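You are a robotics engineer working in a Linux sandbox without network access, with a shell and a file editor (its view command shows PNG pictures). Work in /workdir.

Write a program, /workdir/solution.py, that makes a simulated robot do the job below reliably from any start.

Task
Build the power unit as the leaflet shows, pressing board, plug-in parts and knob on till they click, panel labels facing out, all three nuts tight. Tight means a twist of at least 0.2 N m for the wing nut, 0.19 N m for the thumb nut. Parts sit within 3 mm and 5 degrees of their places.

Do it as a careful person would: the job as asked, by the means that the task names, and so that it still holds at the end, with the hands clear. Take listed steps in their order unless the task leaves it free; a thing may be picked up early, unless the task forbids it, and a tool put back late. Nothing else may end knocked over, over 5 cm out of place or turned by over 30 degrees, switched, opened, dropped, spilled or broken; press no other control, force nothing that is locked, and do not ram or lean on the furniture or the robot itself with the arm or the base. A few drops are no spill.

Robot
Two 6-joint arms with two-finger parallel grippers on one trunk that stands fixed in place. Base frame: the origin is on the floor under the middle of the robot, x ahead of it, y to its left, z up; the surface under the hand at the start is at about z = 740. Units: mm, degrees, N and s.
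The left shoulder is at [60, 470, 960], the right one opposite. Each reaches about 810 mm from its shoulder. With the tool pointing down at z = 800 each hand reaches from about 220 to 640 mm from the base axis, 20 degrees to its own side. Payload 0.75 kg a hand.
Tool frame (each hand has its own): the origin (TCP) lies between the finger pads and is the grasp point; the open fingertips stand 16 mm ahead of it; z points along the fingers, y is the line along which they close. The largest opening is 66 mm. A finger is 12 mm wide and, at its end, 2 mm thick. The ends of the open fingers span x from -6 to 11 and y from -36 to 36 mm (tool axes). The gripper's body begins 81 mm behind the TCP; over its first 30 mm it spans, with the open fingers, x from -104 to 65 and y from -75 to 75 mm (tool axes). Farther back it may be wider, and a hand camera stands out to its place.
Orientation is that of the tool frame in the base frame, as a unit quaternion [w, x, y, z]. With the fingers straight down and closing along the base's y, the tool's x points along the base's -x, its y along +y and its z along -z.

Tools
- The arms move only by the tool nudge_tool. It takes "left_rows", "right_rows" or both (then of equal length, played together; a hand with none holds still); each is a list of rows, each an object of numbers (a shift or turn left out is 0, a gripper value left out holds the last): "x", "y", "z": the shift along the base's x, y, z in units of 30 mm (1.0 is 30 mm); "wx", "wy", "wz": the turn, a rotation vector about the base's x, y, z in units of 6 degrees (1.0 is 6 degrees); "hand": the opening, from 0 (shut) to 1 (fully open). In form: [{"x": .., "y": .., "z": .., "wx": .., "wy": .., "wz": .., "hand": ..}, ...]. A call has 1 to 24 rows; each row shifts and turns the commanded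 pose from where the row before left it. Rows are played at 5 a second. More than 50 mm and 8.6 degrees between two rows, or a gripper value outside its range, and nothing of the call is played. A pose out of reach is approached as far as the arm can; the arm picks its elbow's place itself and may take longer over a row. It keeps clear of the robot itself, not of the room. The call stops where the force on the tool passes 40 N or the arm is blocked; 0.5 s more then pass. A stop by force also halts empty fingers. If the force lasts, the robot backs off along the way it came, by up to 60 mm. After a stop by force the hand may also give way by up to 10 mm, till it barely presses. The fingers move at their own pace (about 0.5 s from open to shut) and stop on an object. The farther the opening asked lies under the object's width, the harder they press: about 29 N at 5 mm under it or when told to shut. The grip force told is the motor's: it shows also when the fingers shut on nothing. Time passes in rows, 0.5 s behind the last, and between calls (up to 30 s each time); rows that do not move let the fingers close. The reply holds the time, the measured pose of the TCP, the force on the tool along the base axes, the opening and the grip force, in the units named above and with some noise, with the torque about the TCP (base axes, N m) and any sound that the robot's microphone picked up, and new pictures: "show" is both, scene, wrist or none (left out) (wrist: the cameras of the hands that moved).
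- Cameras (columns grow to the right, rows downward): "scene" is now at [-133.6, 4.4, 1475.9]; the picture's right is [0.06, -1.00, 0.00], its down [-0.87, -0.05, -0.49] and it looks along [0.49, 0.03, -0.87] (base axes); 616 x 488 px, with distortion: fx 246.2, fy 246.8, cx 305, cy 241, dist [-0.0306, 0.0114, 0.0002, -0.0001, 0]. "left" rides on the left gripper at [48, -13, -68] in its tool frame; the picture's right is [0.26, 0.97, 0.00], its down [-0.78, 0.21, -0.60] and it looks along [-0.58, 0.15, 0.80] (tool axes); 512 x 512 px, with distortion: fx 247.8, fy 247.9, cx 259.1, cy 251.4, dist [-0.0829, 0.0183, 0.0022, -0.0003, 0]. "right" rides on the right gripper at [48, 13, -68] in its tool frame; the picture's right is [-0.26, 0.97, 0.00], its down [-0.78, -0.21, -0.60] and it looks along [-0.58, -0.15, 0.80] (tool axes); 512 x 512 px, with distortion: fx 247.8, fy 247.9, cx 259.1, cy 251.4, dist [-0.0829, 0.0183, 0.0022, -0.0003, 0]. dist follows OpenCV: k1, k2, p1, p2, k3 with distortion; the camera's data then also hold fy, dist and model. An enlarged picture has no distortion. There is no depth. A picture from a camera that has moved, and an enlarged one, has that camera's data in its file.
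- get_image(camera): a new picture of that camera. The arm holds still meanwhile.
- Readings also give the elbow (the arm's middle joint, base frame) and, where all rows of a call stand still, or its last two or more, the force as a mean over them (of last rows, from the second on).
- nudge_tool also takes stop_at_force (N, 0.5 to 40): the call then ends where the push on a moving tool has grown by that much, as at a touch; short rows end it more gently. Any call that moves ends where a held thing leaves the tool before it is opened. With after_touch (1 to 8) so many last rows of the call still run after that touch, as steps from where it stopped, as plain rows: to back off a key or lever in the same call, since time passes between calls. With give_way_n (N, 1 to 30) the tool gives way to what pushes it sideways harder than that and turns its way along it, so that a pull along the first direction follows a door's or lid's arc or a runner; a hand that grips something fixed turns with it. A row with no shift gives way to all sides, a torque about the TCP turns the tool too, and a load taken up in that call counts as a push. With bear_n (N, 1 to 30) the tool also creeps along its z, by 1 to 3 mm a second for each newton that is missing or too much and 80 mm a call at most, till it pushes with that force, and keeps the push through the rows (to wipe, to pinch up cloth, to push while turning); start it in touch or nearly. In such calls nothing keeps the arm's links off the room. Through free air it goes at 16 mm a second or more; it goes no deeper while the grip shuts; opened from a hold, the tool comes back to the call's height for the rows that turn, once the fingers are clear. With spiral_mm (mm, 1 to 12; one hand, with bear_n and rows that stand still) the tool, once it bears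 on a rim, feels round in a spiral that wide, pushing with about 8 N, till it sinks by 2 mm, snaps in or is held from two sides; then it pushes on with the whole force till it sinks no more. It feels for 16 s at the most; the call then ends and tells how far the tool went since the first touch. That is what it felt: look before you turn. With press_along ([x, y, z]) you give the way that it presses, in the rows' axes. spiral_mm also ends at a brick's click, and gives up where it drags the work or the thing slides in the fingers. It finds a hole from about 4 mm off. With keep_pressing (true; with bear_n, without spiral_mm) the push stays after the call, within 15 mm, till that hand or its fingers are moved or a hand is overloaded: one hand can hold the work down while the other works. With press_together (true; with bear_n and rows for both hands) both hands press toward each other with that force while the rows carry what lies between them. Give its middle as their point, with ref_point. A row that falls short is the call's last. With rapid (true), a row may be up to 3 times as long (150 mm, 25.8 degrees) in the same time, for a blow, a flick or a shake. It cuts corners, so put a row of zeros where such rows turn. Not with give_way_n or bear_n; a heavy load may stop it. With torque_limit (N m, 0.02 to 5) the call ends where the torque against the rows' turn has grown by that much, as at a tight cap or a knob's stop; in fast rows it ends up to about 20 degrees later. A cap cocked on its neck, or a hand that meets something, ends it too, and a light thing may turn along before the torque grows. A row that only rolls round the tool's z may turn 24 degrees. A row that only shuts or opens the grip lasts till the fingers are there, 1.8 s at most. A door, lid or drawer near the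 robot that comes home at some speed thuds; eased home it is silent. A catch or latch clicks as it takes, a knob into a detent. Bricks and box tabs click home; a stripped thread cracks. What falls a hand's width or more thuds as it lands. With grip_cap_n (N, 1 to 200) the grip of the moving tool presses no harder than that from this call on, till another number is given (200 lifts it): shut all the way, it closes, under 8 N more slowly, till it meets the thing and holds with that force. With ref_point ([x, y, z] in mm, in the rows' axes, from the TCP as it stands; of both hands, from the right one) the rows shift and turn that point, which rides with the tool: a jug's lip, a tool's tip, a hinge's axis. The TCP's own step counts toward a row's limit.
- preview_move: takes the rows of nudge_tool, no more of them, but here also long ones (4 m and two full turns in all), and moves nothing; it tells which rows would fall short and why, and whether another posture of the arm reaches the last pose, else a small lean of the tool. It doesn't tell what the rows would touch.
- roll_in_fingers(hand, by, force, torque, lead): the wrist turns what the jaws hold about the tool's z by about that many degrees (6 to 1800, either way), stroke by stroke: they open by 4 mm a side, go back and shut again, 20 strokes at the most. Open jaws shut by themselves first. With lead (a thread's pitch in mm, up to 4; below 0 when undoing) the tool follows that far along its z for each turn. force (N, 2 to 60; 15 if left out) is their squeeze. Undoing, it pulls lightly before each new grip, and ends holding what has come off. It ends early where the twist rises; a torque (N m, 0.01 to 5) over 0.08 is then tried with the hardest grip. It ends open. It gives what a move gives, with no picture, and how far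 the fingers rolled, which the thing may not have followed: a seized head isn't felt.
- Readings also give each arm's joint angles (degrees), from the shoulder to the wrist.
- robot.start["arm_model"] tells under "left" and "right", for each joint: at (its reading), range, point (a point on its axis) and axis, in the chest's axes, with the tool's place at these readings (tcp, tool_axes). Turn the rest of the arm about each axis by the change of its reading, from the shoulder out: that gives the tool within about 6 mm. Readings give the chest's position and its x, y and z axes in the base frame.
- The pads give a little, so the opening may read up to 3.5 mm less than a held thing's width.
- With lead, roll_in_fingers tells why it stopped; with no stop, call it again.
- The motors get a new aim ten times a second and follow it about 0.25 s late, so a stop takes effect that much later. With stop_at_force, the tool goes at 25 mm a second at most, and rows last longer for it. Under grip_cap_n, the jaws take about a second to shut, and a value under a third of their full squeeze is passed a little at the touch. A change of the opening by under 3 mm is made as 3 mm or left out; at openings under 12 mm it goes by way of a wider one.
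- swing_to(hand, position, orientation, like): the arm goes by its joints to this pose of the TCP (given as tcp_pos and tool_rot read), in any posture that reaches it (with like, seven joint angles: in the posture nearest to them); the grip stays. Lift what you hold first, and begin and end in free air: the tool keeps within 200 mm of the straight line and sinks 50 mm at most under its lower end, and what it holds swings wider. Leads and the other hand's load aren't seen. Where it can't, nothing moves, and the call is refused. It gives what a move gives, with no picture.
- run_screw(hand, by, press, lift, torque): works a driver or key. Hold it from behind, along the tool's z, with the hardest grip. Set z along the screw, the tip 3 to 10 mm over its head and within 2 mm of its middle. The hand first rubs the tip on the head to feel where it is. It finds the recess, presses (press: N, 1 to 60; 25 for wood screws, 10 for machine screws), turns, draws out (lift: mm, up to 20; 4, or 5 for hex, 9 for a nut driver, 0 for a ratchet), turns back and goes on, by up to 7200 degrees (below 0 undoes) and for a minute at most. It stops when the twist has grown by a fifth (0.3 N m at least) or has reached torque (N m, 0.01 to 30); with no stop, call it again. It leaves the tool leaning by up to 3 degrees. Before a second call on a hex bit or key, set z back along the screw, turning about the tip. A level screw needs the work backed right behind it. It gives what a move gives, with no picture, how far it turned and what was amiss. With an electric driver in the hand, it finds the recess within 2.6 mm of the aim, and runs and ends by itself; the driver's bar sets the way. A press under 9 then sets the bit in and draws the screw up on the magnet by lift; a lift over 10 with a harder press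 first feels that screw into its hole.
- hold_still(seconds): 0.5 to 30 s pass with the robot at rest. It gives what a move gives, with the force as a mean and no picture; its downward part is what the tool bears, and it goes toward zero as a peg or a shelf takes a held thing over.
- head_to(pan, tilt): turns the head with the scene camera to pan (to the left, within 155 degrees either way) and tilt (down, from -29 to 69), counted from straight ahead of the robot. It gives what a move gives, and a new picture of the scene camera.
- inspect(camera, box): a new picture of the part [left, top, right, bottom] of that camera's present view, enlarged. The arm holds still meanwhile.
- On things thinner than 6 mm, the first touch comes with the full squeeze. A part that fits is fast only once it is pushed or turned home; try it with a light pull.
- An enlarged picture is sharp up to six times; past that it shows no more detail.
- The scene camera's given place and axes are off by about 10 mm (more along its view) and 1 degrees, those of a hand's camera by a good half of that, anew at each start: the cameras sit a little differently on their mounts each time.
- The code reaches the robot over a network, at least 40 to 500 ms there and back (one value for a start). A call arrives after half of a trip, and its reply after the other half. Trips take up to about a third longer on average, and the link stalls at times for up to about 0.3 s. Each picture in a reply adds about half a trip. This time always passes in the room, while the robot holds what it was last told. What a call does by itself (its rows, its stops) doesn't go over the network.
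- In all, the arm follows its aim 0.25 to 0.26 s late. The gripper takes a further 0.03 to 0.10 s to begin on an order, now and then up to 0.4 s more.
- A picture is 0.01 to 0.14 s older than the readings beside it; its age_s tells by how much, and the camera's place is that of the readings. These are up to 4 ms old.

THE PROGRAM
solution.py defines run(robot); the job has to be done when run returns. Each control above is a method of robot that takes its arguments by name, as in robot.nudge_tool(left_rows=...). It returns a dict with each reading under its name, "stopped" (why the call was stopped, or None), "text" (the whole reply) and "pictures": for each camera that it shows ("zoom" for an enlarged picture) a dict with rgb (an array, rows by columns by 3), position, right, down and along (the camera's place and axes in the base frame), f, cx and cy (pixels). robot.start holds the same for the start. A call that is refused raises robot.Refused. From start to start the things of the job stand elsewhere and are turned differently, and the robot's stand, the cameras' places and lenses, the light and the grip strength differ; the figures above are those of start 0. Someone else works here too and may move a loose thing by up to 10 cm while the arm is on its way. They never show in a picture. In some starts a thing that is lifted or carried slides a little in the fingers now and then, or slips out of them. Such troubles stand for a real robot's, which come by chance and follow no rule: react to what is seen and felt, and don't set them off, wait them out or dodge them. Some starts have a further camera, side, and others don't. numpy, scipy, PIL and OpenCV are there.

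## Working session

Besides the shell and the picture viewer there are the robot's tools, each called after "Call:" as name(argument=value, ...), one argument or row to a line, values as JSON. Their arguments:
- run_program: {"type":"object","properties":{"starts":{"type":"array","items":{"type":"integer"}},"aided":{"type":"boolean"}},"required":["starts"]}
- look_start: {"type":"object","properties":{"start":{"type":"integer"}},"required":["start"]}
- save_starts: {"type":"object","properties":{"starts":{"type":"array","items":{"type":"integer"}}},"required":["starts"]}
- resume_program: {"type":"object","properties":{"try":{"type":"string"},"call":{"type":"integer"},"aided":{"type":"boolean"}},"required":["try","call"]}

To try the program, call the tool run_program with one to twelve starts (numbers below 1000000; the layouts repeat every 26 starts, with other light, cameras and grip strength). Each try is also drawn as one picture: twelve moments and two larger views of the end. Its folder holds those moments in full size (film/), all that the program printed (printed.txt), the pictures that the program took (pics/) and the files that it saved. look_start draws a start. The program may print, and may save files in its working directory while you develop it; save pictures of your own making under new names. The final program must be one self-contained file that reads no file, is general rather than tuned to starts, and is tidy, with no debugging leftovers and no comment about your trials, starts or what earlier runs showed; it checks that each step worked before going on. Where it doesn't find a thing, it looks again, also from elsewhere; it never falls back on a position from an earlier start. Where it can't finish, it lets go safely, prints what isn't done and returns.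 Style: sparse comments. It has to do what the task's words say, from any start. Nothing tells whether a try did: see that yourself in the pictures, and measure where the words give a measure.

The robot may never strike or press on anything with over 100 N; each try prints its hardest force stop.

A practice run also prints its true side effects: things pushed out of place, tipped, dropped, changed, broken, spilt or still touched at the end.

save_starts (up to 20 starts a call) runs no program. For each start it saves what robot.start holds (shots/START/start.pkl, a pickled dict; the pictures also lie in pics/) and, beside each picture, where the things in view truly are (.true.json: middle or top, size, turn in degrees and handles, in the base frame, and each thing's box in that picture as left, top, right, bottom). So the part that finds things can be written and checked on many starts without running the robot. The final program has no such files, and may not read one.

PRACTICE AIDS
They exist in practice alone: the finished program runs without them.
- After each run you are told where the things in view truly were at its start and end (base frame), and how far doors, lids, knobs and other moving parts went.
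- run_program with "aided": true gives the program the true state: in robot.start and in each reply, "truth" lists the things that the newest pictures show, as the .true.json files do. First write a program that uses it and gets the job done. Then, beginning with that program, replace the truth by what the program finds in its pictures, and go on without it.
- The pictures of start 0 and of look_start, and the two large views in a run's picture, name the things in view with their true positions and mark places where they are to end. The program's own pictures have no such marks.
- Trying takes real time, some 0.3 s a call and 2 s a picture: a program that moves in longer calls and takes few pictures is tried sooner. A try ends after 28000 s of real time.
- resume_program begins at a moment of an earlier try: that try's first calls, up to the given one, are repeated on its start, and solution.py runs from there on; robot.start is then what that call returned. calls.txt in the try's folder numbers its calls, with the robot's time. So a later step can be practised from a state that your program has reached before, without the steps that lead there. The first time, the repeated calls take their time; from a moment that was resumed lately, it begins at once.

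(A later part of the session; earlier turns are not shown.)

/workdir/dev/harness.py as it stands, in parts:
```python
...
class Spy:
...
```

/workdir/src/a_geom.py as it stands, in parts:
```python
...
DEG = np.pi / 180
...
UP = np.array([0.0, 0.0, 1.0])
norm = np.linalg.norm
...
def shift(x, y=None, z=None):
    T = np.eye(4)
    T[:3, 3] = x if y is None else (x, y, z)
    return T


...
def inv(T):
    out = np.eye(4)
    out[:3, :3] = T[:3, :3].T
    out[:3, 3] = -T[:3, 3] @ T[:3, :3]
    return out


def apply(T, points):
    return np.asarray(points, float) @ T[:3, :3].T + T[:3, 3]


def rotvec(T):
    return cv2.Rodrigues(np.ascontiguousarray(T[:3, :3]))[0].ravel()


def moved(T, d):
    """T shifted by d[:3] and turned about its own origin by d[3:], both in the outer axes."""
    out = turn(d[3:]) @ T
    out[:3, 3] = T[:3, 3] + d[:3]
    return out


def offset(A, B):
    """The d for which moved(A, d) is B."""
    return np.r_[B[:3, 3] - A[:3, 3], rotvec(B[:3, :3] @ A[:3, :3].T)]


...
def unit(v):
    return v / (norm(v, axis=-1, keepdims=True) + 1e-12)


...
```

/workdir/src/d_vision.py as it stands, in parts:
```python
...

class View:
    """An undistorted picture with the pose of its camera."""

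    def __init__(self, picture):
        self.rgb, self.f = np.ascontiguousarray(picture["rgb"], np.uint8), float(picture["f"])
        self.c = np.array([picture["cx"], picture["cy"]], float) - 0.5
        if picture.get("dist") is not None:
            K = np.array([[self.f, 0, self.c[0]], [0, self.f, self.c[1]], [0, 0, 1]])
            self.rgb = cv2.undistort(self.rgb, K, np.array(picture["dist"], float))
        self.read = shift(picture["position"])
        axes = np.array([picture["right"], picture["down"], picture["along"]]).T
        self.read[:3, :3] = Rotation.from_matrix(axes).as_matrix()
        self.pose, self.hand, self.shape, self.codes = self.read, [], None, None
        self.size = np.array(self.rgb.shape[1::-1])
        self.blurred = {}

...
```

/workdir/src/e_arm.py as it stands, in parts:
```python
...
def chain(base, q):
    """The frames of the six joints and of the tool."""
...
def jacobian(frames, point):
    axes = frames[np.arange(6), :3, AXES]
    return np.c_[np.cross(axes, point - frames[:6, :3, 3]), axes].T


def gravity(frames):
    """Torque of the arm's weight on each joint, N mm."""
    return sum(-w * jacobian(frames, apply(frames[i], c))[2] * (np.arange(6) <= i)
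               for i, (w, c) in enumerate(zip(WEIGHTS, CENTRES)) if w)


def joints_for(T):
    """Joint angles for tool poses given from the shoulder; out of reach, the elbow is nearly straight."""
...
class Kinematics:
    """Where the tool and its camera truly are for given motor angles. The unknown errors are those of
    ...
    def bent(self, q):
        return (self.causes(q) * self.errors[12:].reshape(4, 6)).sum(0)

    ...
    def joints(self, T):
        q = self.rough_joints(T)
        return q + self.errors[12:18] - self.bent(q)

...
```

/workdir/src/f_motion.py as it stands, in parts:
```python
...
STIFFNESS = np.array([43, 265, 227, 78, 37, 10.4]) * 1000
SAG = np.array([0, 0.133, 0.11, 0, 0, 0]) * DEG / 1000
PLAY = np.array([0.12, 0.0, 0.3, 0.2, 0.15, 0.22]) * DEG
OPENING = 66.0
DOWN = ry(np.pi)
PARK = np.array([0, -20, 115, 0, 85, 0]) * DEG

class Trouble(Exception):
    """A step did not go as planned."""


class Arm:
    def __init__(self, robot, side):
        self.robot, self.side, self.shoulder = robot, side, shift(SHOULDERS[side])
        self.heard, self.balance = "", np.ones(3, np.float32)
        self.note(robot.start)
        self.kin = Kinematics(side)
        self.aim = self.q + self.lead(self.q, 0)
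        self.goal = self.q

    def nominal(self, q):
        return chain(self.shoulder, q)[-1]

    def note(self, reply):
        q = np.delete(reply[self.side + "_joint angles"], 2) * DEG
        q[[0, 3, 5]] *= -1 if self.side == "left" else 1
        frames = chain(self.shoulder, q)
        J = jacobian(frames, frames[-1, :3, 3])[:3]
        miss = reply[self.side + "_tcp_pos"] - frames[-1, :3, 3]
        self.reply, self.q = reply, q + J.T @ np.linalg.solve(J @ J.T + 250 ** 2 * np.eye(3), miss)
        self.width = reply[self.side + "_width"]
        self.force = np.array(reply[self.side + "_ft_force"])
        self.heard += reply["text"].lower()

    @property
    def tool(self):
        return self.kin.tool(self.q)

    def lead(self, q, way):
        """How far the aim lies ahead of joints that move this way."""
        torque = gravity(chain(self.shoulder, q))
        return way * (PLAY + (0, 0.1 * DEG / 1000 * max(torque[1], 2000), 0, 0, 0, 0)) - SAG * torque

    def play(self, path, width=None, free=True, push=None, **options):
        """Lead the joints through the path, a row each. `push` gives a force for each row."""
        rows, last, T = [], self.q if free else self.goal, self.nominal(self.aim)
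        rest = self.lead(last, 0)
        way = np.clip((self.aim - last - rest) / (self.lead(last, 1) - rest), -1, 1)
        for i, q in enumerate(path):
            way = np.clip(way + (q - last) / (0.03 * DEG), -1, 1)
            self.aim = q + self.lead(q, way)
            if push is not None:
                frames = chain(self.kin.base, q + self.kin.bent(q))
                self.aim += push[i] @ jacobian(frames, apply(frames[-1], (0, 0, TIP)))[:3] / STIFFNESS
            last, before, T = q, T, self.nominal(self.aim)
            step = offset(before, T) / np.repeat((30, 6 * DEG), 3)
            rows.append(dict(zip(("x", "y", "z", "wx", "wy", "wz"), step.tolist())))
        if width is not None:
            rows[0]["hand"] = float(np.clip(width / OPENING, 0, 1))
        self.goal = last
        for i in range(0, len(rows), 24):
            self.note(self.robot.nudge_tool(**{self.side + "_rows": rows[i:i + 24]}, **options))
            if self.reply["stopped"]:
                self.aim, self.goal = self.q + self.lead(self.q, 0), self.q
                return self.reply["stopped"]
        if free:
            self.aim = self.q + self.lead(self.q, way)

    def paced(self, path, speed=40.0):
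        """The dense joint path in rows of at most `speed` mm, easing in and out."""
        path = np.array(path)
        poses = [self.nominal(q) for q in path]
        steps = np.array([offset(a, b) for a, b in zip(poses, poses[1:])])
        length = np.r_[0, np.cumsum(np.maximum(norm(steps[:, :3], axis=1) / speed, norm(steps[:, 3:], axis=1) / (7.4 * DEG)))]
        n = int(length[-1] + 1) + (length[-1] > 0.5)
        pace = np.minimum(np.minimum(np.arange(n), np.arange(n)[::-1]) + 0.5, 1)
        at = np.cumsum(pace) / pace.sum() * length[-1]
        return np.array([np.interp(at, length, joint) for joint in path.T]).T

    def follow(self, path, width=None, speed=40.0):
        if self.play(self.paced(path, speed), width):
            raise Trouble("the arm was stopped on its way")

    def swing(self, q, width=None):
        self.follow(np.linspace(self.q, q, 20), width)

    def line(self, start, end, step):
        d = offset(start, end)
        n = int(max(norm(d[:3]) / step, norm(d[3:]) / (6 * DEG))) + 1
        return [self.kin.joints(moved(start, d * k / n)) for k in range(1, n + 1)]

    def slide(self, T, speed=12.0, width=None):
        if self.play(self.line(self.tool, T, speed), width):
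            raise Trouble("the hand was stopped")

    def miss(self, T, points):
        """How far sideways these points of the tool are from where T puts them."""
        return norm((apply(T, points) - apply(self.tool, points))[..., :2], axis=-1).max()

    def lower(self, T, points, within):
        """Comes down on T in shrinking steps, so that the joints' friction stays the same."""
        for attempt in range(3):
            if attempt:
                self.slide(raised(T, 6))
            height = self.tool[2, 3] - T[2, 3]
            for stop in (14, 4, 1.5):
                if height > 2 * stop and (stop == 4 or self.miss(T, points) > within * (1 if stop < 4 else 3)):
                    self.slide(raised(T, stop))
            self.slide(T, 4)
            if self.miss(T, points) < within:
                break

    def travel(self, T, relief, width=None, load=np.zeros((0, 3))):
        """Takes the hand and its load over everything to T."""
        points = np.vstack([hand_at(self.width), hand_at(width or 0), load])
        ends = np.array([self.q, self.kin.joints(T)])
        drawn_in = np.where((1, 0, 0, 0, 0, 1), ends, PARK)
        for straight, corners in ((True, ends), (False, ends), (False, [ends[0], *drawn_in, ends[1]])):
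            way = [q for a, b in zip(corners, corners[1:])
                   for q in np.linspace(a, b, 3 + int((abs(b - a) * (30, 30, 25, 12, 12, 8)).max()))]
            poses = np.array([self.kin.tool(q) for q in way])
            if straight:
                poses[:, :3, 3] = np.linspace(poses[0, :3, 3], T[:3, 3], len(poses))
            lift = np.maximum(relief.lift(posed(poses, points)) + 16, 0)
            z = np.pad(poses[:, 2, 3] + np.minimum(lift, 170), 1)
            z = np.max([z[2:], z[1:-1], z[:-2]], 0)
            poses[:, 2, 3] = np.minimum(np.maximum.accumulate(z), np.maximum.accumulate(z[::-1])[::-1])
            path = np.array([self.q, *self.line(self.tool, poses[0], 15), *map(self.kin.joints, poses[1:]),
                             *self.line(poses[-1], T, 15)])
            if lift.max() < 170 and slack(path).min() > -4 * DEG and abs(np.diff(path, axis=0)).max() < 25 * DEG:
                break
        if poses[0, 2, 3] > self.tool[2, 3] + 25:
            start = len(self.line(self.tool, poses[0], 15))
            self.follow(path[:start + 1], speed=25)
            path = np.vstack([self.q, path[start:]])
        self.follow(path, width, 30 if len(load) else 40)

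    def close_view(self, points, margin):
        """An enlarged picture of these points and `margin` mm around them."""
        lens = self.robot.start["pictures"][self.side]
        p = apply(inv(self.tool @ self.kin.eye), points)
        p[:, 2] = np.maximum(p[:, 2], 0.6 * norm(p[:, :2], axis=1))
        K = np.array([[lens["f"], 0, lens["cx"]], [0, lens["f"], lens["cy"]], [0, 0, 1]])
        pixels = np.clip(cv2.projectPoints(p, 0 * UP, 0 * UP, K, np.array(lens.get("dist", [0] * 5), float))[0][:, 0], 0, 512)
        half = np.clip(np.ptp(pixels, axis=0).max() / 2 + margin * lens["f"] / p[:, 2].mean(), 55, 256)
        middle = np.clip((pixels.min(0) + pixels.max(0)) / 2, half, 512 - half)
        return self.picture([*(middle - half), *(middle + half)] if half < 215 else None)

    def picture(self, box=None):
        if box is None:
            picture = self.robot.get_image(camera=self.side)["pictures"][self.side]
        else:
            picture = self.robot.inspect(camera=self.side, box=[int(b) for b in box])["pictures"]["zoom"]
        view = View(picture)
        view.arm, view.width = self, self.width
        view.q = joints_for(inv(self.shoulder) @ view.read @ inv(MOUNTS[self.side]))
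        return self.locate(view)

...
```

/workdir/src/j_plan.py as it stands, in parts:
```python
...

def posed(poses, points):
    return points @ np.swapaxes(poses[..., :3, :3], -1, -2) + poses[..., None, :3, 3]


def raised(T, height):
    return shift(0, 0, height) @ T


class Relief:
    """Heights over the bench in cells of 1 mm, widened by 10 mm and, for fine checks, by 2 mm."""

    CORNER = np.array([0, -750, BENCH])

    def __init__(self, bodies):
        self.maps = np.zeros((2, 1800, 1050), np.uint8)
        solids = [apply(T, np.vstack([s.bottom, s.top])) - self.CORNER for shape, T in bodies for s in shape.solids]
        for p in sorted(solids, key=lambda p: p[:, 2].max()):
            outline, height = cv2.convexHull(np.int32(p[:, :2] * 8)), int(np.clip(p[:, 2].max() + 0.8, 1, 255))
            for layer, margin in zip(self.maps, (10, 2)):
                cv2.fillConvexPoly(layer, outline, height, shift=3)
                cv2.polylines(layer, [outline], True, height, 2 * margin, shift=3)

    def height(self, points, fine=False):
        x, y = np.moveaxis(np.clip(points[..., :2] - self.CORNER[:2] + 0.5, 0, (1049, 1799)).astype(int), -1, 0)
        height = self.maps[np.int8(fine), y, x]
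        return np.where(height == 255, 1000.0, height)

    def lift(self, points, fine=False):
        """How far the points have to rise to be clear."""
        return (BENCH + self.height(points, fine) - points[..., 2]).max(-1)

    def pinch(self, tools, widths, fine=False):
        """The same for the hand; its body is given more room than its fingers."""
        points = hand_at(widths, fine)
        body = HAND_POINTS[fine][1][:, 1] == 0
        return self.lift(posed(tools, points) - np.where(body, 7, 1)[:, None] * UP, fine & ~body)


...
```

```bash
cd /workdir && for f in env harness try1 v1 d1 p1 sheet d4; do echo "#### $f"; cat dev/$f.py; done; cat dev/lg.sh; echo; cat solution.py | head -60
```

```text
#### env
import glob,pickle,json,sys,time
for _f in sorted(glob.glob('/workdir/src/*.py')): exec(compile(open(_f).read(),_f,'exec'))
sys.path.insert(0,'/workdir/dev')
from vis import stitch,save,grid,bright,plot
np.set_printoptions(precision=2,suppress=True,linewidth=200)
def draw(view,bodies,others=(),im=None,k=1,g=.7,col=None):
    if im is None: im=cv2.resize(bright(view.rgb,g),None,fx=k,fy=k,interpolation=cv2.INTER_CUBIC)
    for i,(s,T) in enumerate(bodies):
        if len(s.a)==0: continue
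        o=Outline(view,s,T,[b for j,b in enumerate(bodies) if j!=i]+list(others),2500)
        if not len(o): continue
        for p,sg in zip(o.place(T)[0],o.signed):
            cv2.circle(im,tuple(int(x) for x in ((p+.5)*k-.5)*16),10,col or ((255,0,0) if sg else (255,0,255)),-1,cv2.LINE_AA,4)
    return im
def lab(im,t):
    im=np.ascontiguousarray(im);cv2.putText(im,str(t),(3,16),0,.55,(0,0,0),4);cv2.putText(im,str(t),(3,16),0,.55,(255,255,0),1);return im
def ortho(views,poses,x0,x1,y0,y1,z,k=6,step=10,g=.8):
    Y,X=np.mgrid[y1:y0:-1/k,x0:x1:1/k];ims=[]
    for v,T in zip(views,poses):
        uv=v.project(apply(T,np.stack([X,Y,X*0+z],-1))).astype(np.float32)
        im=cv2.remap(v.rgb,uv[...,0],uv[...,1],cv2.INTER_CUBIC).astype(np.float32);im[~v.inside(uv)]=np.nan;ims.append(im)
    im=bright(np.nan_to_num(np.nanmedian(ims,0) if len(ims)>1 else ims[0]),g)
    for x in np.arange(np.ceil(x0/step)*step,x1,step):
        cv2.putText(im,'%g'%x,(int((x-x0)*k)-8,12),0,.4,(255,255,0),1)
        for y in np.arange(np.ceil(y0/step)*step,y1,step):
            cv2.drawMarker(im,(int(round((x-x0)*k)),int(round((y1-y)*k))),(255,0,0),0,5);cv2.putText(im,'%g'%y,(0,int((y1-y)*k)+4),0,.4,(255,255,0),1)
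    return im
def tune(make,P,free,views,poses,priors=None,others=None,it=(4,3,2.5,2.5),sig=1.5):
    """fit shape parameters and one pose per view"""
    P=dict(P);poses=list(poses);p0=list(poses);P0=dict(P)
    for width in it:
        sh=make(P);alt=[make({**P,k:P[k]+.01}) for k in free];n=len(free);N=n+6*len(views)
        H=np.zeros((N,N));g=np.zeros(N);sc=[]
        H[:n,:n]=np.eye(n)/sig**2;g[:n]=[(P0[k]-P[k])/sig**2 for k in free]
        for i,(v,T) in enumerate(zip(views,poses)):
            o=Outline(v,sh,T,others[i] if others else getattr(v,'hand',()),2500);s=slice(n+6*i,n+6*i+6)
            pr=spread(30,30,10,10) if priors is None else priors
            H[s,s]+=pr;g[s]+=pr@offset(T,p0[i])
            if len(o)<10: continue
            e,st,J=o.match(T,int(width+1),1,.7*width);A=np.zeros((len(e),N));A[:,s]=J
            for j,a in enumerate(alt):
                dp=((a.a-sh.a)[o.edge]*(1-o.along[:,None])+(a.b-sh.b)[o.edge]*o.along[:,None])/.01
                A[:,j]=((dp@T[:3,:3].T)*J[:,:3]).sum(1)
            w=o.weight*st/(1+(e/(.5*width))**2)**2*.3
            H+=(A*w[:,None]).T@A;g+=A.T@(w*e);sc.append(o.weight@(st/(1+(e/1.5)**4))/o.weight.sum())
        d=np.linalg.solve(H,g)
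        for j,k in enumerate(free): P[k]+=d[j]
        poses=[moved(T,d[n+6*i:n+6*i+6]) for i,T in enumerate(poses)]
    sd=np.sqrt(np.diag(np.linalg.inv(H)))
    print('scores',np.array(sc));print(', '.join(f'{k}={P[k]:.2f}'+('?' if sd[j]>.3 else '') for j,k in enumerate(free)))
    return P,poses
def truth(s):
    T={}
    for t in json.load(open(f'/workdir/shots/{s}/pics/000_scene.true.json'))['things']: T[t['name']+('2' if t['name'] in T else '')]=t
    return T
def readpose(r,h):
    q=r[h+'_tool_rot'];T=shift(r[h+'_tcp_pos']);T[:3,:3]=Rotation.from_quat([*q[1:],q[0]]).as_matrix();return T
class FakeArm:
    def __init__(s,side): s.balance=np.ones(3);s.side=side;s.kin=Kinematics(side);s.shoulder=shift(SHOULDERS[side])
    locate=Arm.locate
def mkview(l,A):
    v=View.__new__(View);v.rgb=cv2.imdecode(l['jpg'],1);v.f,v.c,v.read,v.q,v.width=l['f'],l['c'],l['read'],l['q'],l['width']
    v.size=np.array(v.rgb.shape[1::-1]);v.blurred={};v.shape=v.codes=None;v.arm=A[l['side']];return v.arm.locate(v)
def packview(v,**k): return dict(side=v.arm.side,jpg=cv2.imencode('.png',v.rgb)[1],f=v.f,c=v.c,read=v.read,q=v.q,width=v.width,**k)
def survey_data(s):
    L=pickle.load(open(glob.glob(f'/workdir/runs/01[78]_start{s}/log.pkl')[0],'rb'));A={h:FakeArm(h) for h in SHOULDERS}
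    try:
        for h,(m,e) in pickle.load(open(f'/workdir/dev/cal{s}.pkl','rb')).items(): A[h].kin.mount,A[h].kin.errors=m,e
    except FileNotFoundError: pass
    return A,[mkview(l,A) for l in L]
U=np.array([1,1,1,57.3,57.3,57.3])
def closeups():
    L,C=pickle.load(open('/workdir/runs/019_start18/log.pkl','rb'));A={h:FakeArm(h) for h in SHOULDERS};Z={}
    for h,(m,e) in C.items(): A[h].kin.mount,A[h].kin.errors=m,e
    for l in L: v=mkview(l,A);v.P=l.get('P');Z.setdefault(l['tag'],[]).append(v)
    return A,Z
#### harness
# dev harness: logging + overlays. exec'd by solution.py
exec(open('/workdir/dev/env.py').read())
import traceback
LOG=open('log.txt','w',buffering=1);NOW=[0,0];os.makedirs('v',exist_ok=True)
def fmt(a):
    if isinstance(a,(float,np.floating)): return '%.2f'%a
    if isinstance(a,np.ndarray): return '['+' '.join('%.1f'%x for x in a.ravel())+']'
    return str(a)
def log(*a): print('%d %.0f'%tuple(NOW),*map(fmt,a),file=LOG)
class Spy:
    def __init__(s,r): s.r=r;s.start=r.start;s.Refused=r.Refused;s.truth=None
    def __getattr__(s,n):
        def f(**k):
            x=getattr(s.r,n)(**k);NOW[0]+=1;NOW[1]=x.get('time',NOW[1])
            if x.get('truth'): s.truth=x['truth']
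            t=[l for l in x['text'].split('\n') if l and not l.startswith(('time','left','right','chest','head pan'))]
            if t and n not in('inspect','get_image'): log('  TEXT',' | '.join(t)[:400])
            return x
        return f
_pic=Arm.picture
def pic(s,box=None):
    v=_pic(s,box);v.n=NOW[0];pickle.dump(packview(v),open(f'v/{v.n}.pkl','wb'));return v
Arm.picture=pic
def snap(view,bodies,others,text):
    cv2.imwrite(f'v/{view.n}.jpg',lab(draw(view,bodies,[*others,*view.hand]),f'{view.n} {text}')[...,::-1])
#### try1
exec(open('/workdir/dev/harness.py').read())
def run(robot):
  try: main(Spy(robot))
  except Exception: log(traceback.format_exc())
def main(robot):
    A={s:Arm(robot,s) for s in SHOULDERS}
    for h,(m,e) in pickle.load(open('/workdir/dev/cal18.pkl','rb')).items(): A[h].kin.mount,A[h].kin.errors=m,e
    F=pickle.load(open('/workdir/dev/found18.pkl','rb'));room=[(ROBOT,shift(0,0,740)),(LEAFLET_STAIRS,F[0][1])];TH=[Thing(n,T) for n,T in F[1:]];D={t.name:t for t in TH}
    TH+=[Thing('fuse',D['fuse holder'].pose@shift(0,y,8)) for y in(-18,18)]+[Thing(n+' panel',D['rack'].pose@shift(0,y,4)) for n,y in(('front',-20),('rear',20))];ch=D['chassis']
    bodies=lambda *w:[(t.shape,t.pose) for t in TH if t not in w]
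    A['right'].swing(PARK);a=A['left'];unit_=[ch]
    def hover(T,R,w,load=np.zeros((0,3)),least=35):
        a.travel(raised(T,max(least,R.lift(apply(T,np.vstack([hand_at(w or a.width),load])))+10)),R,w,load)
    for site in [STEPS[i] for i in (0,1,2,3,10,14,16,18)]:
        th=min([t for t in TH if t.name==site.part and not t.host],key=lambda t:norm(t.middle-SHOULDERS['left']));k=th.kind;R=Relief(room+bodies(th));host=D[site.host]
        r=Route([a],k,R,host.pose@site.pose@k.same);c,_,G,w=r.pick(th.pose);log('==',th.name,c)
        if site.torque: G=G@shift(3,0,0)
        hover(th.pose@G,R,min(66,w+12))
        v=a.close_view(apply(th.pose,th.shape.corners),14);f=fit(v,th.shape,th.pose,spread(6,.7,.7,12),bodies(th),search=10);log('sight',f.score,offset(th.pose,f.pose)*U);snap(v,[(th.shape,f.pose)],bodies(th),th.name);th.pose=f.pose
        T=th.pose@G;a.lower(T,PAD,.7);log('at',offset(T,a.tool)*U);a.play([a.q]*3,0,free=False);log('grip',a.width,a.reply['left_grasp_force'],offset(T,a.tool)*U)
        held=inv(a.tool)@th.pose;a.slide(raised(a.tool,R.lift(apply(th.pose,k.hull))+15),8);log('up',a.width)
        c,P,fin=r.put(a,inv(held),w);sym=inv(host.pose@site.pose)@P;hover(P@inv(held),R,None,apply(held,k.hull),site.entry+20)
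        for rep in range(2):
            v=a.close_view(apply(a.tool@held,th.shape.corners),8);B=np.kron(np.eye(2),v.tool[:3,:3]);pr=B@np.diag(1/np.array([3,.5,1,1.5*DEG,6*DEG,4*DEG])**2)@B.T
            f=fit(v,th.shape,v.tool@held,pr,bodies(th),search=4);log('held',f.score,offset(held,inv(v.tool)@f.pose)*U,a.width);snap(v,[(th.shape,f.pose)],bodies(th),'held');held=inv(v.tool)@f.pose;th.pose=f.pose
            v=a.picture();sh=Shape([s.at(inv(ch.pose)@t.pose) for t in unit_ for s in t.shape.solids]);b=host.pose@site.pose
            f=fit(v,sh,shift(*ch.pose[:2,3],740)@rz(heading(ch.pose[:,0])),spread(2,1,.4,1),bodies(*unit_),catch=2.5,start=ch.pose);snap(v,[(sh,f.pose)],bodies(*unit_),'host')
            if f.score>.5: ch.pose=f.pose
            log('host',f.score,f.count,offset(b,host.pose@site.pose)*U)
            T=host.pose@site.pose@sym@inv(held);a.lower(raised(T,site.entry+(12,3)[rep]),apply(held,k.hull if not k.round else 0*UP),(1.2,.6)[rep]);log('at',offset(T@held,a.tool@held)*U)
        h=site.entry+3;a.heard=''
        while h>-3:
            h2=h-(2 if h<8 or h>site.entry-5 else min(12,h-6));a.play(a.line(raised(T,h),raised(T,h2),3),free=False);h=h2;e=offset(T@held,a.tool@held)*U;log('  sink',h,e,a.force)
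            if e[2]-h>5: break
        if site.clicks and e[2]<site.entry+1:
            for N in (5,10,15,20,25,30):
                if 'click' in a.heard: break
                a.play([a.goal]*2,free=False,push=[-N*UP]*2);log('  push',N,offset(T@held,a.tool@held)*U,a.force,a.width)
        if site.torque:
            for i in range(3):
                a.note(robot.roll_in_fingers(hand='left',by=1080,lead=1.5,torque=.25));log('  roll',offset(T@held,a.tool@held)*U,a.force,a.width);a.close_view(apply(T@held,th.shape.corners),18)
            a.aim=a.q+a.lead(a.q,0);a.goal=a.q
        a.play([a.q]*2);a.play([a.q]*2,min(66,w+8));log('open',offset(T@held,a.tool@held)*U);a.slide(raised(a.tool,35))
        v=a.close_view(apply(T@held,th.shape.corners),14);f=fit(v,th.shape,T@held,spread(3,3,3,3),bodies(th),search=4);log('check',f.score,offset(T@held,f.pose)*U);snap(v,[(th.shape,f.pose)],bodies(th),'check')
        th.host=host;th.local=site.pose@sym
        if th.name in('board','lid'): unit_.append(th)
#### v1
exec(open('/workdir/dev/env.py').read())
LOOKOUTS={'right':[(25, 20, 80, 10, 95, 40), (55, 5, 90, 10, 70, 135), (35, 10, 115, 40, 50, 115), (-15, 5, 115, 50, 55, 65), (45, 20, 70, -15, 105, -90), (55, 45, 55, -30, 75, -75), (50, 20, 95, -40, 40, -90), (50, 35, 60, -30, 70, -150), (45, 5, 115, -35, 60, -160), (30, 15, 80, -15, 65, -155), (25, 10, 90, -35, 65, -150)],
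'left':[(-55, 5, 95, 0, 85, -65), (-25, 15, 85, -5, 100, -15), (-30, 20, 85, 10, 55, -35), (-60, 50, 45, 20, 100, -120), (-5, 5, 120, -60, 45, -100), (20, 10, 90, -5, 60, -145), (30, -5, 95, 0, 65, -140), (10, 20, 100, -10, 90, 5), (15, 15, 80, 5, 105, 25), (10, -5, 120, 30, 60, 85), (5, 15, 90, 25, 75, 115), (-30, 10, 110, 45, 55, 130), (-50, 0, 125, 50, 35, 60), (-55, 45, 50, 25, 80, 90)]}
PARK=np.array([0,-20,115,0,85,0])*DEG
if __name__=='__main__':
    body=np.array([(x,y,z) for x in(-110,65) for y in(-82,82) for z in(-75,-135)]+[(0,36,16),(0,-36,16)])
    for s,L in LOOKOUTS.items():
        K=Kinematics(s);L=[PARK/DEG]+L+[PARK/DEG];b=np.vstack([apply(K.tool(q*DEG),body) for a,c in zip(L,L[1:]) for q in np.linspace(a,c,20)])
        print(b[:,2].min(),(b[:,0]-.25*(b[:,2]-740)).max(),b[:,0].min())
    print([(r['left_tcp_pos'],r['right_tcp_pos']) for r in [pickle.load(open(f'shots/{s}/start.pkl','rb')) for s in range(0,28,3)]])
#### d1
exec(open('/workdir/dev/env.py').read())
def together(name,*parts): return Shape(SHAPES[name].solids+[s.at(T) for n,T in parts for s in SHAPES[n].solids])
SH=dict(SHAPES);SH['rack']=together('rack',('front panel',shift(0,-20,4)),('rear panel',shift(0,20,4)));SH['fuse holder']=together('fuse holder',('fuse',shift(0,-18,8)),('fuse',shift(0,18,8)))
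ORDER=[('lid','z',1),('board','z',1),('chassis','z',1),('rack','z',1),('fuse holder','z',1),('transformer','z',1),('seat','z',1),('relay','zxy',1),('capacitor','zx',2),('terminal block','zy',1),('knob','z',1),('choke','z',1),('thumb nut','z',2),('disc','z',1),('fan','z',1),('heat sink','z',1),('wing nut','z',1)]
for s in map(int,sys.argv[1:]):
    A,V=survey_data(s);t0=time.time();F=Finder(V);out=[];txt=''
    top,opn=F.bench();T=find_leaflet(V,match_features(V));F.explain(SH['leaflet'],T,True);out.append(('leaflet',T));TR=truth(s)
    for name,sides,n in ORDER:
        area=grown(top,1)&~F.covered()
        if SH[name].radius<50: area&=~grown(grown(~grown(opn|F.covered(),1)&~(F.bare&grown(opn,4)),-9),13)|(F.CELLS[...,0]<550)
        sh=SH[name];t1=time.time();f=F.find(sh,rests(sh,sides),area,(0,np.pi) if name in('lid','board','chassis','rack') else (0,));g=[]
        for x in f:
            if all(norm(apply(x.pose,sh.middle)-apply(y.pose,sh.middle))>15 for y in g): g.append(x)
        for x in g[:n]: F.explain(sh,x.pose,name=='leaflet');out.append((name,x.pose))
        txt+=f'{name[:5]} '+'/'.join(f'{x.score*100:.0f}' for x in g[:n+1])+' '
        for x in g[:n]:
            c=apply(x.pose,sh.middle);t=[t for k,t in TR.items() if name in k]
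            if t:
                t=min(t,key=lambda t:norm(c-t['centre']));e=norm(c-t['centre'])
                if e>5 and name!='transformer': txt+=f'(!{e:.0f}) '
        for v in V: v.blurred={}
    print(s,round(time.time()-t0),txt);pickle.dump(out,open(f'dev/found{s}.pkl','wb'))
    X,Y=np.mgrid[900:140:-2,950:-600:-2];P=np.stack([X,Y,X*0+741],-1).reshape(-1,3);eye=np.array([500,150,1e5])
    _,c,_,who=cast([(SH[n],T) for n,T in out],eye,unit(P-eye));im=np.uint8(list(PALETTE.values()))[c].reshape(*X.shape,3)
    b=F.bare[np.clip((X-140)//4,0,189),(Y+700)//4];im[(who.reshape(X.shape)<0)&~b]=(90,0,90);save(f'f{s}',lab(im,s))
#### p1
exec(open('/workdir/dev/env.py').read())
A=[FakeArm(h) for h in SHOULDERS]
print('   ',' '.join(f'{s.part[:4]:>4}' for s in STEPS))
for s in range(26):
    TR=truth(s);c=TR['unit chassis'];ch=Thing('chassis',shift(*c['centre'][:2],740)@rz(c['yaw']*DEG)@shift(0,14,0));H={'chassis':ch};th=[ch];txt=''
    for site in STEPS:
        k=KINDS[site.part];P=H[site.host].pose@site.pose;R=Relief([(ROBOT,shift(0,0,740))]+[(t.shape,t.pose) for t in th])
        r=Route(A,k,R,P@(KINDS['knob'].same if site.torque else k.same));tab=r.costs(r.goals,k.grasps,k.widths,True);i,a,g=np.unravel_index(tab.argmin(),tab.shape)
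        T=r.goals[i]@k.grasps[g];txt+=' %s%2.0f%s'%('LR'[a],np.arccos(min(1,-T[2,2]))/DEG,'!' if A[a].kin.strain(T)>.3 else ' ') if np.isfinite(tab.min()) else ' --- '
        if site.part=='board':
            b=TR['main board'];bd=r.pick(shift(*b['centre'][:2],740)@rz(b['yaw']*DEG))[0]
        t=Thing(site.part,P);th.append(t);H[site.part]=t
    print('%2d '%s,txt,'board direct %.1f'%bd)
#### sheet
import sys,glob,cv2,os;sys.path.insert(0,'/workdir/dev')
from vis import *
d=sorted(glob.glob(f'/workdir/runs/*{sys.argv[1]}'))[-1];sz=int(sys.argv[2]);N=sorted(int(os.path.basename(f)[:-4]) for f in glob.glob(d+'/v/*.pkl'));ims=[]
for a in sys.argv[3:]:
    lo,hi=map(int,(a+'-'+a).split('-')[:2])
    for n in N:
        if lo<=n<=hi:
            if os.path.exists(f'{d}/v/{n}.jpg'): ims.append(cv2.imread(f'{d}/v/{n}.jpg')[...,::-1])
            else: im=bright(cv2.imdecode(pickle.load(open(f'{d}/v/{n}.pkl','rb'))['jpg'],1),.7);cv2.putText(im,str(n),(3,20),0,.7,(255,255,0),2);ims.append(im)
save('c1',grid(ims,min(len(ims),1600//sz),(sz,sz)));print(len(ims))
#### d4
exec(open('/workdir/dev/env.py').read())
A,Z=closeups();out=pickle.load(open(f'dev/found18.pkl','rb'));ims=[]
def tune1(make,P,views,T,up=True,it=(9,6,4,3,2.5,2.5)):
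    P=dict(P);P0=dict(P);free=list(P);n=len(free);D=np.zeros((len(views),6));T0=T
    for width in it:
        sh=make(**P);alt=[make(**{**P,k:P[k]+.01}) for k in free];N=n+6+6*len(views);H=np.zeros((N,N));g=np.zeros(N);sc=[]
        H[:n,:n]=np.eye(n)/2**2;g[:n]=[(P0[k]-P[k])/4 for k in free];pr=spread(10,.3,.3,10) if up else spread(10,2,2,10);H[n:n+6,n:n+6]=pr;g[n:n+6]=pr@offset(T,T0)
        for i,v in enumerate(views):
            s=slice(n+6+6*i,n+12+6*i);X=moved(T,D[i]);pr=spread(.4,.3,.15,.15);H[s,s]+=pr;g[s]-=pr@D[i];o=Outline(v,sh,X,v.hand,1200)
            if len(o)<10: continue
            e,st,J=o.match(X,int(width+1),1,.7*width);B=np.zeros((len(e),N));B[:,s]=B[:,n:n+6]=J
            for j,a in enumerate(alt): B[:,j]=((((a.a-sh.a)[o.edge]*(1-o.along[:,None])+(a.b-sh.b)[o.edge]*o.along[:,None])/.01@X[:3,:3].T)*J[:,:3]).sum(1)
            w=o.weight*st/(1+(e/(.5*width))**2)**2*1.5/width**2;H+=(B*w[:,None]).T@B;g+=B.T@(w*e);sc.append(o.weight@(st/(1+(e/1.5)**4))/o.weight.sum())
        d=np.linalg.solve(H,g)
        for j,k in enumerate(free): P[k]+=d[j]
        T=moved(T,d[n:n+6]);D+=d[n+6:].reshape(-1,6)
    sd=np.sqrt(np.diag(np.linalg.inv(H)));print('  sc',np.array(sc),'z',(T[2,3]-740).round(2),'D',abs(D[:,:2]).max(1),', '.join(f'{k}={P[k]:.2f}'+('?' if sd[j]>.5 else '') for j,k in enumerate(free)))
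    for i in range(len(views)): ims.append(cv2.resize(draw(views[i],[(make(**P),moved(T,D[i]))],views[i].hand),(300,300),interpolation=cv2.INTER_AREA))
    return T
def go(tag,name,make,up=True,**P):
    print(tag);vs=Z[tag];T=min([T for n,T in out if n==name],key=lambda T:norm(T[:3,3]-vs[0].P));mk=lambda **k:Shape(make(**k))
    if up: T=shift(*T[:2,3],740)@rz(heading(T[:,0]))
    T=fit(vs,mk(**P),T,spread(10,.3,.3,10),catch=4).pose;return tune1(mk,P,vs,T,up)
if __name__=='__main__':
  go('seat','seat',lambda R,t,r,h,o:[rod(R,0,t,'white'),rod(r,t,h,'white'),spot(circle(o),h,'grey')],R=27,t=3,r=9.9,h=15,o=3.4)
  go('transformer','transformer',lambda R,R2,a,b,c,h,r,o:[rod(r,0,30-c,'copper','',r_top=R),rod(R,30-c,a,'copper','s'),rod(R2,a,b,'yellow'),rod(R,b,c,'copper','s'),rod(R,c,h,'copper',r_top=r),spot(circle(o),h,'black')],R=26.6,R2=27,a=7.5,b=22.5,c=26.6,h=29,r=24,o=11.6)
  for t in('thumb nut','thumb nut2'): go(t,'thumb nut',lambda r,h,o:[rod(r,0,h,'brass'),spot(circle(o),h,'ink')],r=12,h=13,o=3.3)
  go('knob','knob',lambda r,h:[rod(r,0,h,'orange')],r=12,h=18)
  go('disc','disc',lambda r,h,o:[rod(r,0,h,'black'),spot(circle(o),h,'ink')],r=23,h=9,o=3.4)
  def wn(r,h,o,a,b,c,d,t):
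    w=prism([(6.3,1),(a,b),(a,c),(d,c),(6.3,h)],-t,t,'metal');return [rod(r,0,h,'metal'),spot(circle(o),h,'ink'),w.at(rx(90*DEG)),w.at(rz(np.pi)@rx(90*DEG))]
  go('wing nut','wing nut',wn,r=7.1,h=9,o=3.35,a=17,b=5.1,c=14,d=10.1,t=1.9)
  go('fan','fan',lambda a,b,h:[prism(rect(a,b),0,h,'black')],a=15,b=50,h=50)
  go('heat sink','heat sink',lambda a,b,h,t,z:[prism(rect(a,b),0,z,'black','bs')]+[prism(rect(t,b,x),z,h,'black','ts') for x in np.linspace(-1,1,9)*(a-t)/2],a=50,b=30,h=32,t=1.6,z=5)
  save('c1',grid(ims[::2],6))
#!/bin/bash
# lg.sh RUNSUFFIX [grep pattern] : compact log
d=$(ls -d /workdir/runs/*$1 | tail -1)
sed -E 's/-0\.0\b/0/g; s/\b0\.([0-9])/.\1/g' $d/log.txt | cut -d' ' -f1,3- | grep -E "${2:-.}" | cut -c1-250

exec(open('/workdir/dev/harness.py').read())
def run(robot):
    A={s:Arm(robot,s) for s in SHOULDERS};a=A['left'];A['right'].swing(PARK);L={}
    a.swing(a.kin.joints(shift(500,250,900)@rz(.5)@DOWN));aim=[a.aim.copy()];E=np.eye(6)*DEG
    dn=a.kin.joints(raised(a.tool,-1))-a.kin.joints(a.tool)
    def go(tag,*ds):
        rows=[]
        for d in ds:
            st=offset(a.nominal(aim[0]),a.nominal(aim[0]+d))/np.repeat((30,6*DEG),3);aim[0]=aim[0]+d;rows.append(dict(zip(("x","y","z","wx","wy","wz"),st.tolist())))
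        r=robot.nudge_tool(left_rows=rows);a.note(r);L.setdefault(tag,[]).append((aim[0],a.q,r['time']))
    for i in range(30): go('roll',.1*E[5])
    for i in range(30): go('roll+waist jerk',.1*E[5]+(-1)**i*E[0])
    for i in range(30): go('pitch',.1*E[4])
    for i in range(30): go('pitch+roll wiggle',.1*E[4]+3*E[5],-3*E[5])
    for i in range(30): go('waist',.03*E[0])
    for i in range(30): go('waist+roll wiggle',.03*E[0]+3*E[5],-3*E[5])
    for i in range(30): go('waist+3 zero',.03*E[0],0*dn,0*dn,0*dn)
    go('x',15*dn)
    for i in range(30): go('down .3',.3*dn)
    for i in range(20): go('down 3x1',dn,dn,dn)
    pickle.dump(L,open('log.pkl','wb'))
```

```bash
cd /workdir
python - <<'EOF'
import re
p='/workdir/src/f_motion.py';s=open(p).read()
a=s.index('class Arm:');b=s.index('    def paced(')
s=s[:a]+'''class Arm:
    def __init__(self, robot, side):
        self.robot, self.side, self.shoulder = robot, side, shift(SHOULDERS[side])
        self.heard, self.balance, self.lens = "", np.ones(3, np.float32), None
        self.note(robot.start)
        self.kin = Kinematics(side)
        self.aim = self.q + self.lead(self.q, 0)

    def nominal(self, q):
        return chain(self.shoulder, q)[-1]

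    def note(self, reply):
        q = np.delete(reply[self.side + "_joint angles"], 2) * DEG
        q[[0, 3, 5]] *= -1 if self.side == "left" else 1
        frames = chain(self.shoulder, q)
        J = jacobian(frames, frames[-1, :3, 3])[:3]
        miss = reply[self.side + "_tcp_pos"] - frames[-1, :3, 3]
        self.reply, self.q = reply, q + J.T @ np.linalg.solve(J @ J.T + 250 ** 2 * np.eye(3), miss)
        self.width = reply[self.side + "_width"]
        self.heard += "".join(line for line in reply["text"].splitlines() if line.startswith("heard"))

    @property
    def tool(self):
        return self.kin.tool(self.q)

    def lead(self, q, way):
        """How far the aim lies ahead of joints that move this way."""
        torque = gravity(chain(self.shoulder, q))
        return way * (PLAY + (0, 0.1 * DEG / 1000 * max(torque[1], 2000), 0, 0, 0, 0)) - SAG * torque

    def leverage(self, q):
        """The motion of the pads per motion of the joints."""
        frames = chain(self.kin.base, q + self.kin.bent(q))
        return jacobian(frames, apply(frames[-1], PAD))

    def nudge(self, steps, width=None, **options):
        rows = [dict(zip(("x", "y", "z", "wx", "wy", "wz"), (step / ROW_UNITS).tolist())) for step in steps]
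        if width is not None:
            rows[0]["hand"] = float(np.clip(width / OPENING, 0, 1))
        for i in range(0, len(rows), 24):
            self.note(self.robot.nudge_tool(**{self.side + "_rows": rows[i:i + 24]}, **options))
            if self.reply["stopped"]:
                self.aim = self.q + self.lead(self.q, 0)
                raise Stopped(f"the {self.side} arm was stopped: {self.reply['stopped']}")

    def grip(self, width, **options):
        self.nudge(np.zeros((2, 6)), width, **options)

    def play(self, path, width=None, push=None, **options):
        """Leads the joints through the path, a row each; with `push`, against something with that force and torque."""
        steps, last, T = [], self.q, self.nominal(self.aim)
        rest = self.lead(last, 0)
        way = np.clip((self.aim - last - rest) / (self.lead(last, 1) - rest), -1, 1)
        if push is not None:
            way = np.sign(push @ self.leverage(last)) * (0, push[2] != 0, 0, 0, 0, push[5] != 0)
        for q in path:
            way = np.clip(way + (q - last) / (0.03 * DEG), -1, 1)
            self.aim = q + self.lead(q, way) + (0 if push is None else push @ self.leverage(q) / STIFFNESS)
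            last, before, T = q, T, self.nominal(self.aim)
            steps.append(offset(before, T))
        parts = int(max(norm(steps[0][:3]) / 45, norm(steps[0][3:]) / (8.3 * DEG))) + 1
        self.nudge([steps[0] / parts] * parts + steps[1:], width, **options)
        if push is None:
            self.aim = self.q + self.lead(self.q, way)

    def bear(self, force, torque=0.0):
        """Presses down and twists clockwise (N mm) where the hand stands."""
        self.play([self.q] * 2, push=np.array([0, 0, -force, 0, 0, -torque]))

    def creep(self, move, free=True):
        """Shifts the hand without turning its aim, which it follows far more steadily."""
        before, frames = self.q, chain(self.shoulder, self.q)
        gain = self.leverage(self.q) @ np.linalg.inv(jacobian(frames, frames[-1, :3, 3]))
        step, rows = np.linalg.solve(gain[:3, :3], move), int(norm(move) / 4) + 1
        self.aim = joints_for(inv(self.shoulder) @ shift(step) @ self.nominal(self.aim))
        self.nudge([np.r_[step / rows, 0, 0, 0]] * rows)
        if free:
            way = np.sign(self.q - before) * (abs(self.q - before) > 0.15 * DEG)
            self.aim = self.q + np.clip(self.aim - self.q, *(self.lead(self.q, np.where(way, way, k)) for k in (-1, 1)))

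'''+s[b:]
a=s.index('    def follow(');b=s.index('    def travel(')
s=s[:a]+'''    def follow(self, path, width=None, speed=40.0):
        self.play(self.paced(path, speed), width)

    def swing(self, q, width=None):
        self.follow(np.linspace(self.q, q, 20), width)

    def line(self, start, end, step):
        d = offset(start, end)
        n = int(max(norm(d[:3]) / step, norm(d[3:]) / (6 * DEG))) + 1
        return [self.kin.joints(moved(start, d * k / n)) for k in range(1, n + 1)]

    def slide(self, T, speed=12.0, width=None):
        self.play(self.line(self.tool, T, speed), width)

    def rise(self, height, speed=12.0):
        self.slide(raised(self.tool, height), speed)

    def miss(self, T, points):
        """How far sideways these points of the tool are from where T puts them."""
        return norm((apply(T, points) - apply(self.tool, points))[..., :2], axis=-1).max()

    def bearings(self, T):
        out = unit((T - self.shoulder)[:3, 3] * (1, 1, 0))
        return np.array([out, np.cross(UP, out), UP])

    def aloft(self, T, height, reserve=2.2):
        return shift((reserve, reserve, height) @ self.bearings(T)) @ T

    def poise(self, T, point):
        """Comes down over T on a slant, so that no joint has to turn back through its play."""
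        if self.tool[2, 3] < T[2, 3] + 24:
            self.slide(self.aloft(T, 32, 4))
        self.slide(self.aloft(T, 17), 8)
        self.close_in(self.aloft(T, 7, 0.7), point)

    def close_in(self, T, point):
        axes, radius = self.bearings(T), norm((T - self.shoulder)[:2, 3])
        out, side, up = axes @ (apply(T, point) - apply(self.tool, point))
        if -0.1 < side < 0.4:
            side = 0
        else:
            side += (np.sign(side) * PLAY[0] - self.aim[0] + self.q[0]) * radius * (0.8 if side > 0 else 0.5)
        self.creep((min(out, 0), side, min(up, 0)) @ axes)

    def sink(self, steps):
        """Goes straight down by these steps; True if the hand is held up."""
        short = 0.0
        for step in steps:
            height = self.tool[2, 3]
            self.creep(-step * UP, free=False)
            short = max(0.7 * short + 0.9 * step - height + self.tool[2, 3], 0)
            if short > 2.3:
                return True
        return False

'''+s[b:]
s=s.replace('''    """A step did not go as planned."""
''','''    """A step did not go as planned."""


class Stopped(Trouble):
    """The robot ended a move early."""
''')
s=s.replace('OPENING = 66.0\n','OPENING = 66.0\nROW_UNITS = np.repeat((30, 6 * DEG), 3)\n').replace('[0.12, 0.0, 0.3, 0.2, 0.15, 0.22]','[0.13, 0.0, 0.38, 0.17, 0.15, 0.2]')
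a=s.index('        lens = self.robot.start');b=s.index('        view = View(picture)')
s=s[:a]+'''        p = apply(inv(self.tool @ self.kin.eye), points)
        p[:, 2] = np.maximum(p[:, 2], 0.6 * norm(p[:, :2], axis=1))
        pixels = np.clip(cv2.projectPoints(p, 0 * UP, 0 * UP, *self.lens)[0][:, 0], 0, 512)
        half = np.clip(np.ptp(pixels, axis=0).max() / 2 + margin * self.lens[0][0, 0] / p[:, 2].mean(), 50, 256)
        middle = np.clip((pixels.min(0) + pixels.max(0)) / 2, half, 512 - half)
        return self.picture([*(middle - half), *(middle + half)] if half < 215 else None)

    def picture(self, box=None):
        if box is None:
            picture = self.robot.get_image(camera=self.side)["pictures"][self.side]
            self.lens = lens_of(picture)
        else:
            picture = self.robot.inspect(camera=self.side, box=[int(b) for b in box])["pictures"]["zoom"]
'''+s[b:]
open(p,'w').write(s)
p='/workdir/src/d_vision.py';s=open(p).read()
s=s.replace('''class View:''','''def lens_of(picture):
    f, dist = picture["f"], picture.get("dist")
    return (np.array([[f, 0, picture["cx"] - 0.5], [0, f, picture["cy"] - 0.5], [0, 0, 1]]),
            np.zeros(5) if dist is None else np.array(dist, float))


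class View:''')
a=s.index('        self.rgb, self.f = np.asc');b=s.index('        self.read = shift')
s=s[:a]+'''        K, dist = lens_of(picture)
        self.rgb, self.f, self.c = np.ascontiguousarray(picture["rgb"], np.uint8), K[0, 0], K[:2, 2]
        if dist.any():
            self.rgb = cv2.undistort(self.rgb, K, dist)
'''+s[b:]
open(p,'w').write(s)
p='/workdir/src/j_plan.py';s=open(p).read()
a=s.index('def posed(');b=s.index('class Relief');blk=s[a:b];s=s[:a]+s[b:];open(p,'w').write(s)
p='/workdir/src/a_geom.py';s=open(p).read();s=s.replace('def rotvec(',blk+'def rotvec(');open(p,'w').write(s)
EOF
cat dev/c2.py dev/v6.py dev/d2.py; grep -i -m3 "heard" runs/020_start18/log.txt; python -c "
import pickle;d=pickle.load(open('/workdir/shots/3/start.pkl','rb'));print({k:v for k,v in d['pictures']['left'].items() if k!='rgb'})"
```

```text
exec(open('/workdir/dev/env.py').read())
log=pickle.load(open(f'runs/010_start18/log.pkl','rb'))
g=[e for e in log if e[0]=='grip']
ims=[]
for e in g:
    v=View(e[3][1]);T=readpose(e[2],'left');c=apply(inv(T),v.pose[:3,3]);print(c)
    if abs(c[1])>abs(c[0]): P=T@shift(0,np.sign(c[1])*38,0)@rx(90*DEG)
    else: P=T@rz(90*DEG)@rx(90*DEG)
    ims.append(ortho([v],[P],-110,110,-150,40,0,k=4,g=.5))
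save('c1',grid(ims,2))
exec(open('/workdir/dev/env.py').read())
ims=[]
X,Y=np.mgrid[900:140:-2,950:-600:-2];P=np.stack([X,Y,X*0+741],-1)
for s in map(int,sys.argv[1:]):
    A,V=survey_data(s);St=[]
    for v in V:
        uv=v.project(P).astype(np.float32);d=P-v.pose[:3,3]
        ok=(cv2.remap(np.uint8(finger_mask(v)),uv[...,0],uv[...,1],0)>0)&(d@v.pose[:3,2]>50)&(-d[...,2]/norm(d,axis=-1)>.55)
        im=cv2.remap(v.rgb,uv[...,0],uv[...,1],1).astype(np.float32);im[~ok]=np.nan;St.append(im)
    ims.append(lab(np.uint8(np.nan_to_num(np.nanmedian(St,0))),s))
save('c1',grid(ims,2))
exec(open('/workdir/dev/env.py').read())
Kinematics.SPREAD[6:12]=[1]*3+[.4*DEG]*3
E=[]
for s in map(int,sys.argv[1:]):
    A,V=survey_data(s);t0=time.time();out=pickle.load(open(f'dev/found{s}.pkl','rb'));M=match_features(V);TR=truth(s)
    use=[(n,T) for n,T in out if n in('lid','board','chassis','seat','fuse holder')]
    S=[sightings_of(V,SHAPES[n],T,[(SHAPES[m],X) for m,X in out if m!=n]) for n,T in use]
    inl=calibrate(A.values(),V,M,[.2,.15,.15,.15],S);print(s,round(inl,2),round(time.time()-t0))
    for (n,T),(seen,_) in zip(use,S):
        if not seen or n=='fuse holder': continue
        d=np.array([offset(T,V[k].pose@r) for k,r,i in seen]);H=sum(i for k,r,i in seen)+1e-6*np.eye(6);m=np.linalg.solve(H,sum(i@x for x,(k,r,i) in zip(d,seen)));X=moved(T,m);t=[t for k,t in TR.items() if n in k and 'ring' not in k][0]
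        print('  ',n,len(seen),(apply(X,SHAPES[n].middle)-t['centre'])[:2],round(X[2,3]-740,1),X[:2,2]/DEG,'sd',(1.5*np.median(abs(d-m),0)*U)[[0,1,2,5]])
    E.append([a.kin.errors for a in A.values()])
    pickle.dump({h:(a.kin.mount,a.kin.errors) for h,a in A.items()},open(f'dev/cal{s}.pkl','wb'))
E=np.array(E)/Kinematics.SPREAD
print(E.mean(0).reshape(2,6,6));print(E.reshape(-1,36).std(0).reshape(6,6))
194 195   TEXT left joints allow a turn about the tool's z of: [120.0, -220.0] | heard: snap
199 200   TEXT left joints allow a turn about the tool's z of: [120.0, -220.0] | heard: snap
{'position': array([ 239.9,   10.1, 1109. ]), 'right': array([-0.2512,  0.9678,  0.0176]), 'down': array([0.7805, 0.1918, 0.5951]), 'along': array([ 0.5725,  0.1632, -0.8035]), 'f': 247.8, 'cx': 259.1, 'cy': 251.4, 'fy': 247.9, 'dist': array([-0.0829,  0.0183,  0.0022, -0.0003,  0.    ]), 'model': 'radial', 'age_s': 0.097}
```

```bash
cd /workdir && cat > src/k_world.py <<'EOF'


# ---------------------------------------------------------------- what is where

LOOKOUTS = {
    "left": [(-55, 5, 95, 0, 85, -65), (-25, 15, 85, -5, 100, -15), (-30, 20, 85, 10, 55, -35),
             (-60, 50, 45, 20, 100, -120), (-5, 5, 120, -60, 45, -100), (20, 10, 90, -5, 60, -145),
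             (30, -5, 95, 0, 65, -140), (10, 20, 100, -10, 90, 5), (15, 15, 80, 5, 105, 25),
             (10, -5, 120, 30, 60, 85), (5, 15, 90, 25, 75, 115), (-30, 10, 110, 45, 55, 130),
             (-50, 0, 125, 50, 35, 60), (-55, 45, 50, 25, 80, 90)],
    "right": [(25, 20, 80, 10, 95, 40), (55, 5, 90, 10, 70, 135), (35, 10, 115, 40, 50, 115),
              (-15, 5, 115, 50, 55, 65), (45, 20, 70, -15, 105, -90), (55, 45, 55, -30, 75, -75),
              (50, 20, 95, -40, 40, -90), (50, 35, 60, -30, 70, -150), (45, 5, 115, -35, 60, -160),
              (30, 15, 80, -15, 65, -155), (25, 10, 90, -35, 65, -150)]}


def look_around(arms):
    views = []
    for arm in arms:
        for k, q in enumerate(LOOKOUTS[arm.side]):
            arm.swing(np.array(q) * DEG, (66, 66, 45, 66, 20)[k % 5])
            views.append(arm.picture())
        arm.swing(PARK)
    return views
EOF
cat > solution.py <<'EOF'
exec(open('/workdir/dev/harness.py').read())
def run(robot):
    robot=Spy(robot);A=[Arm(robot,s) for s in SHOULDERS];A[1].swing(PARK);look_around(A)
EOF
sed -i "s/def log(\*a)/def log(*a)/; s/('time','left','right','chest','head pan')/('time','left','right','chest','head pan')/" dev/harness.py; df -h /workdir | tail -1; du -sh runs
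```

```text
/dev/vda        252G  2.8G   79G   4% /
921M	runs
```

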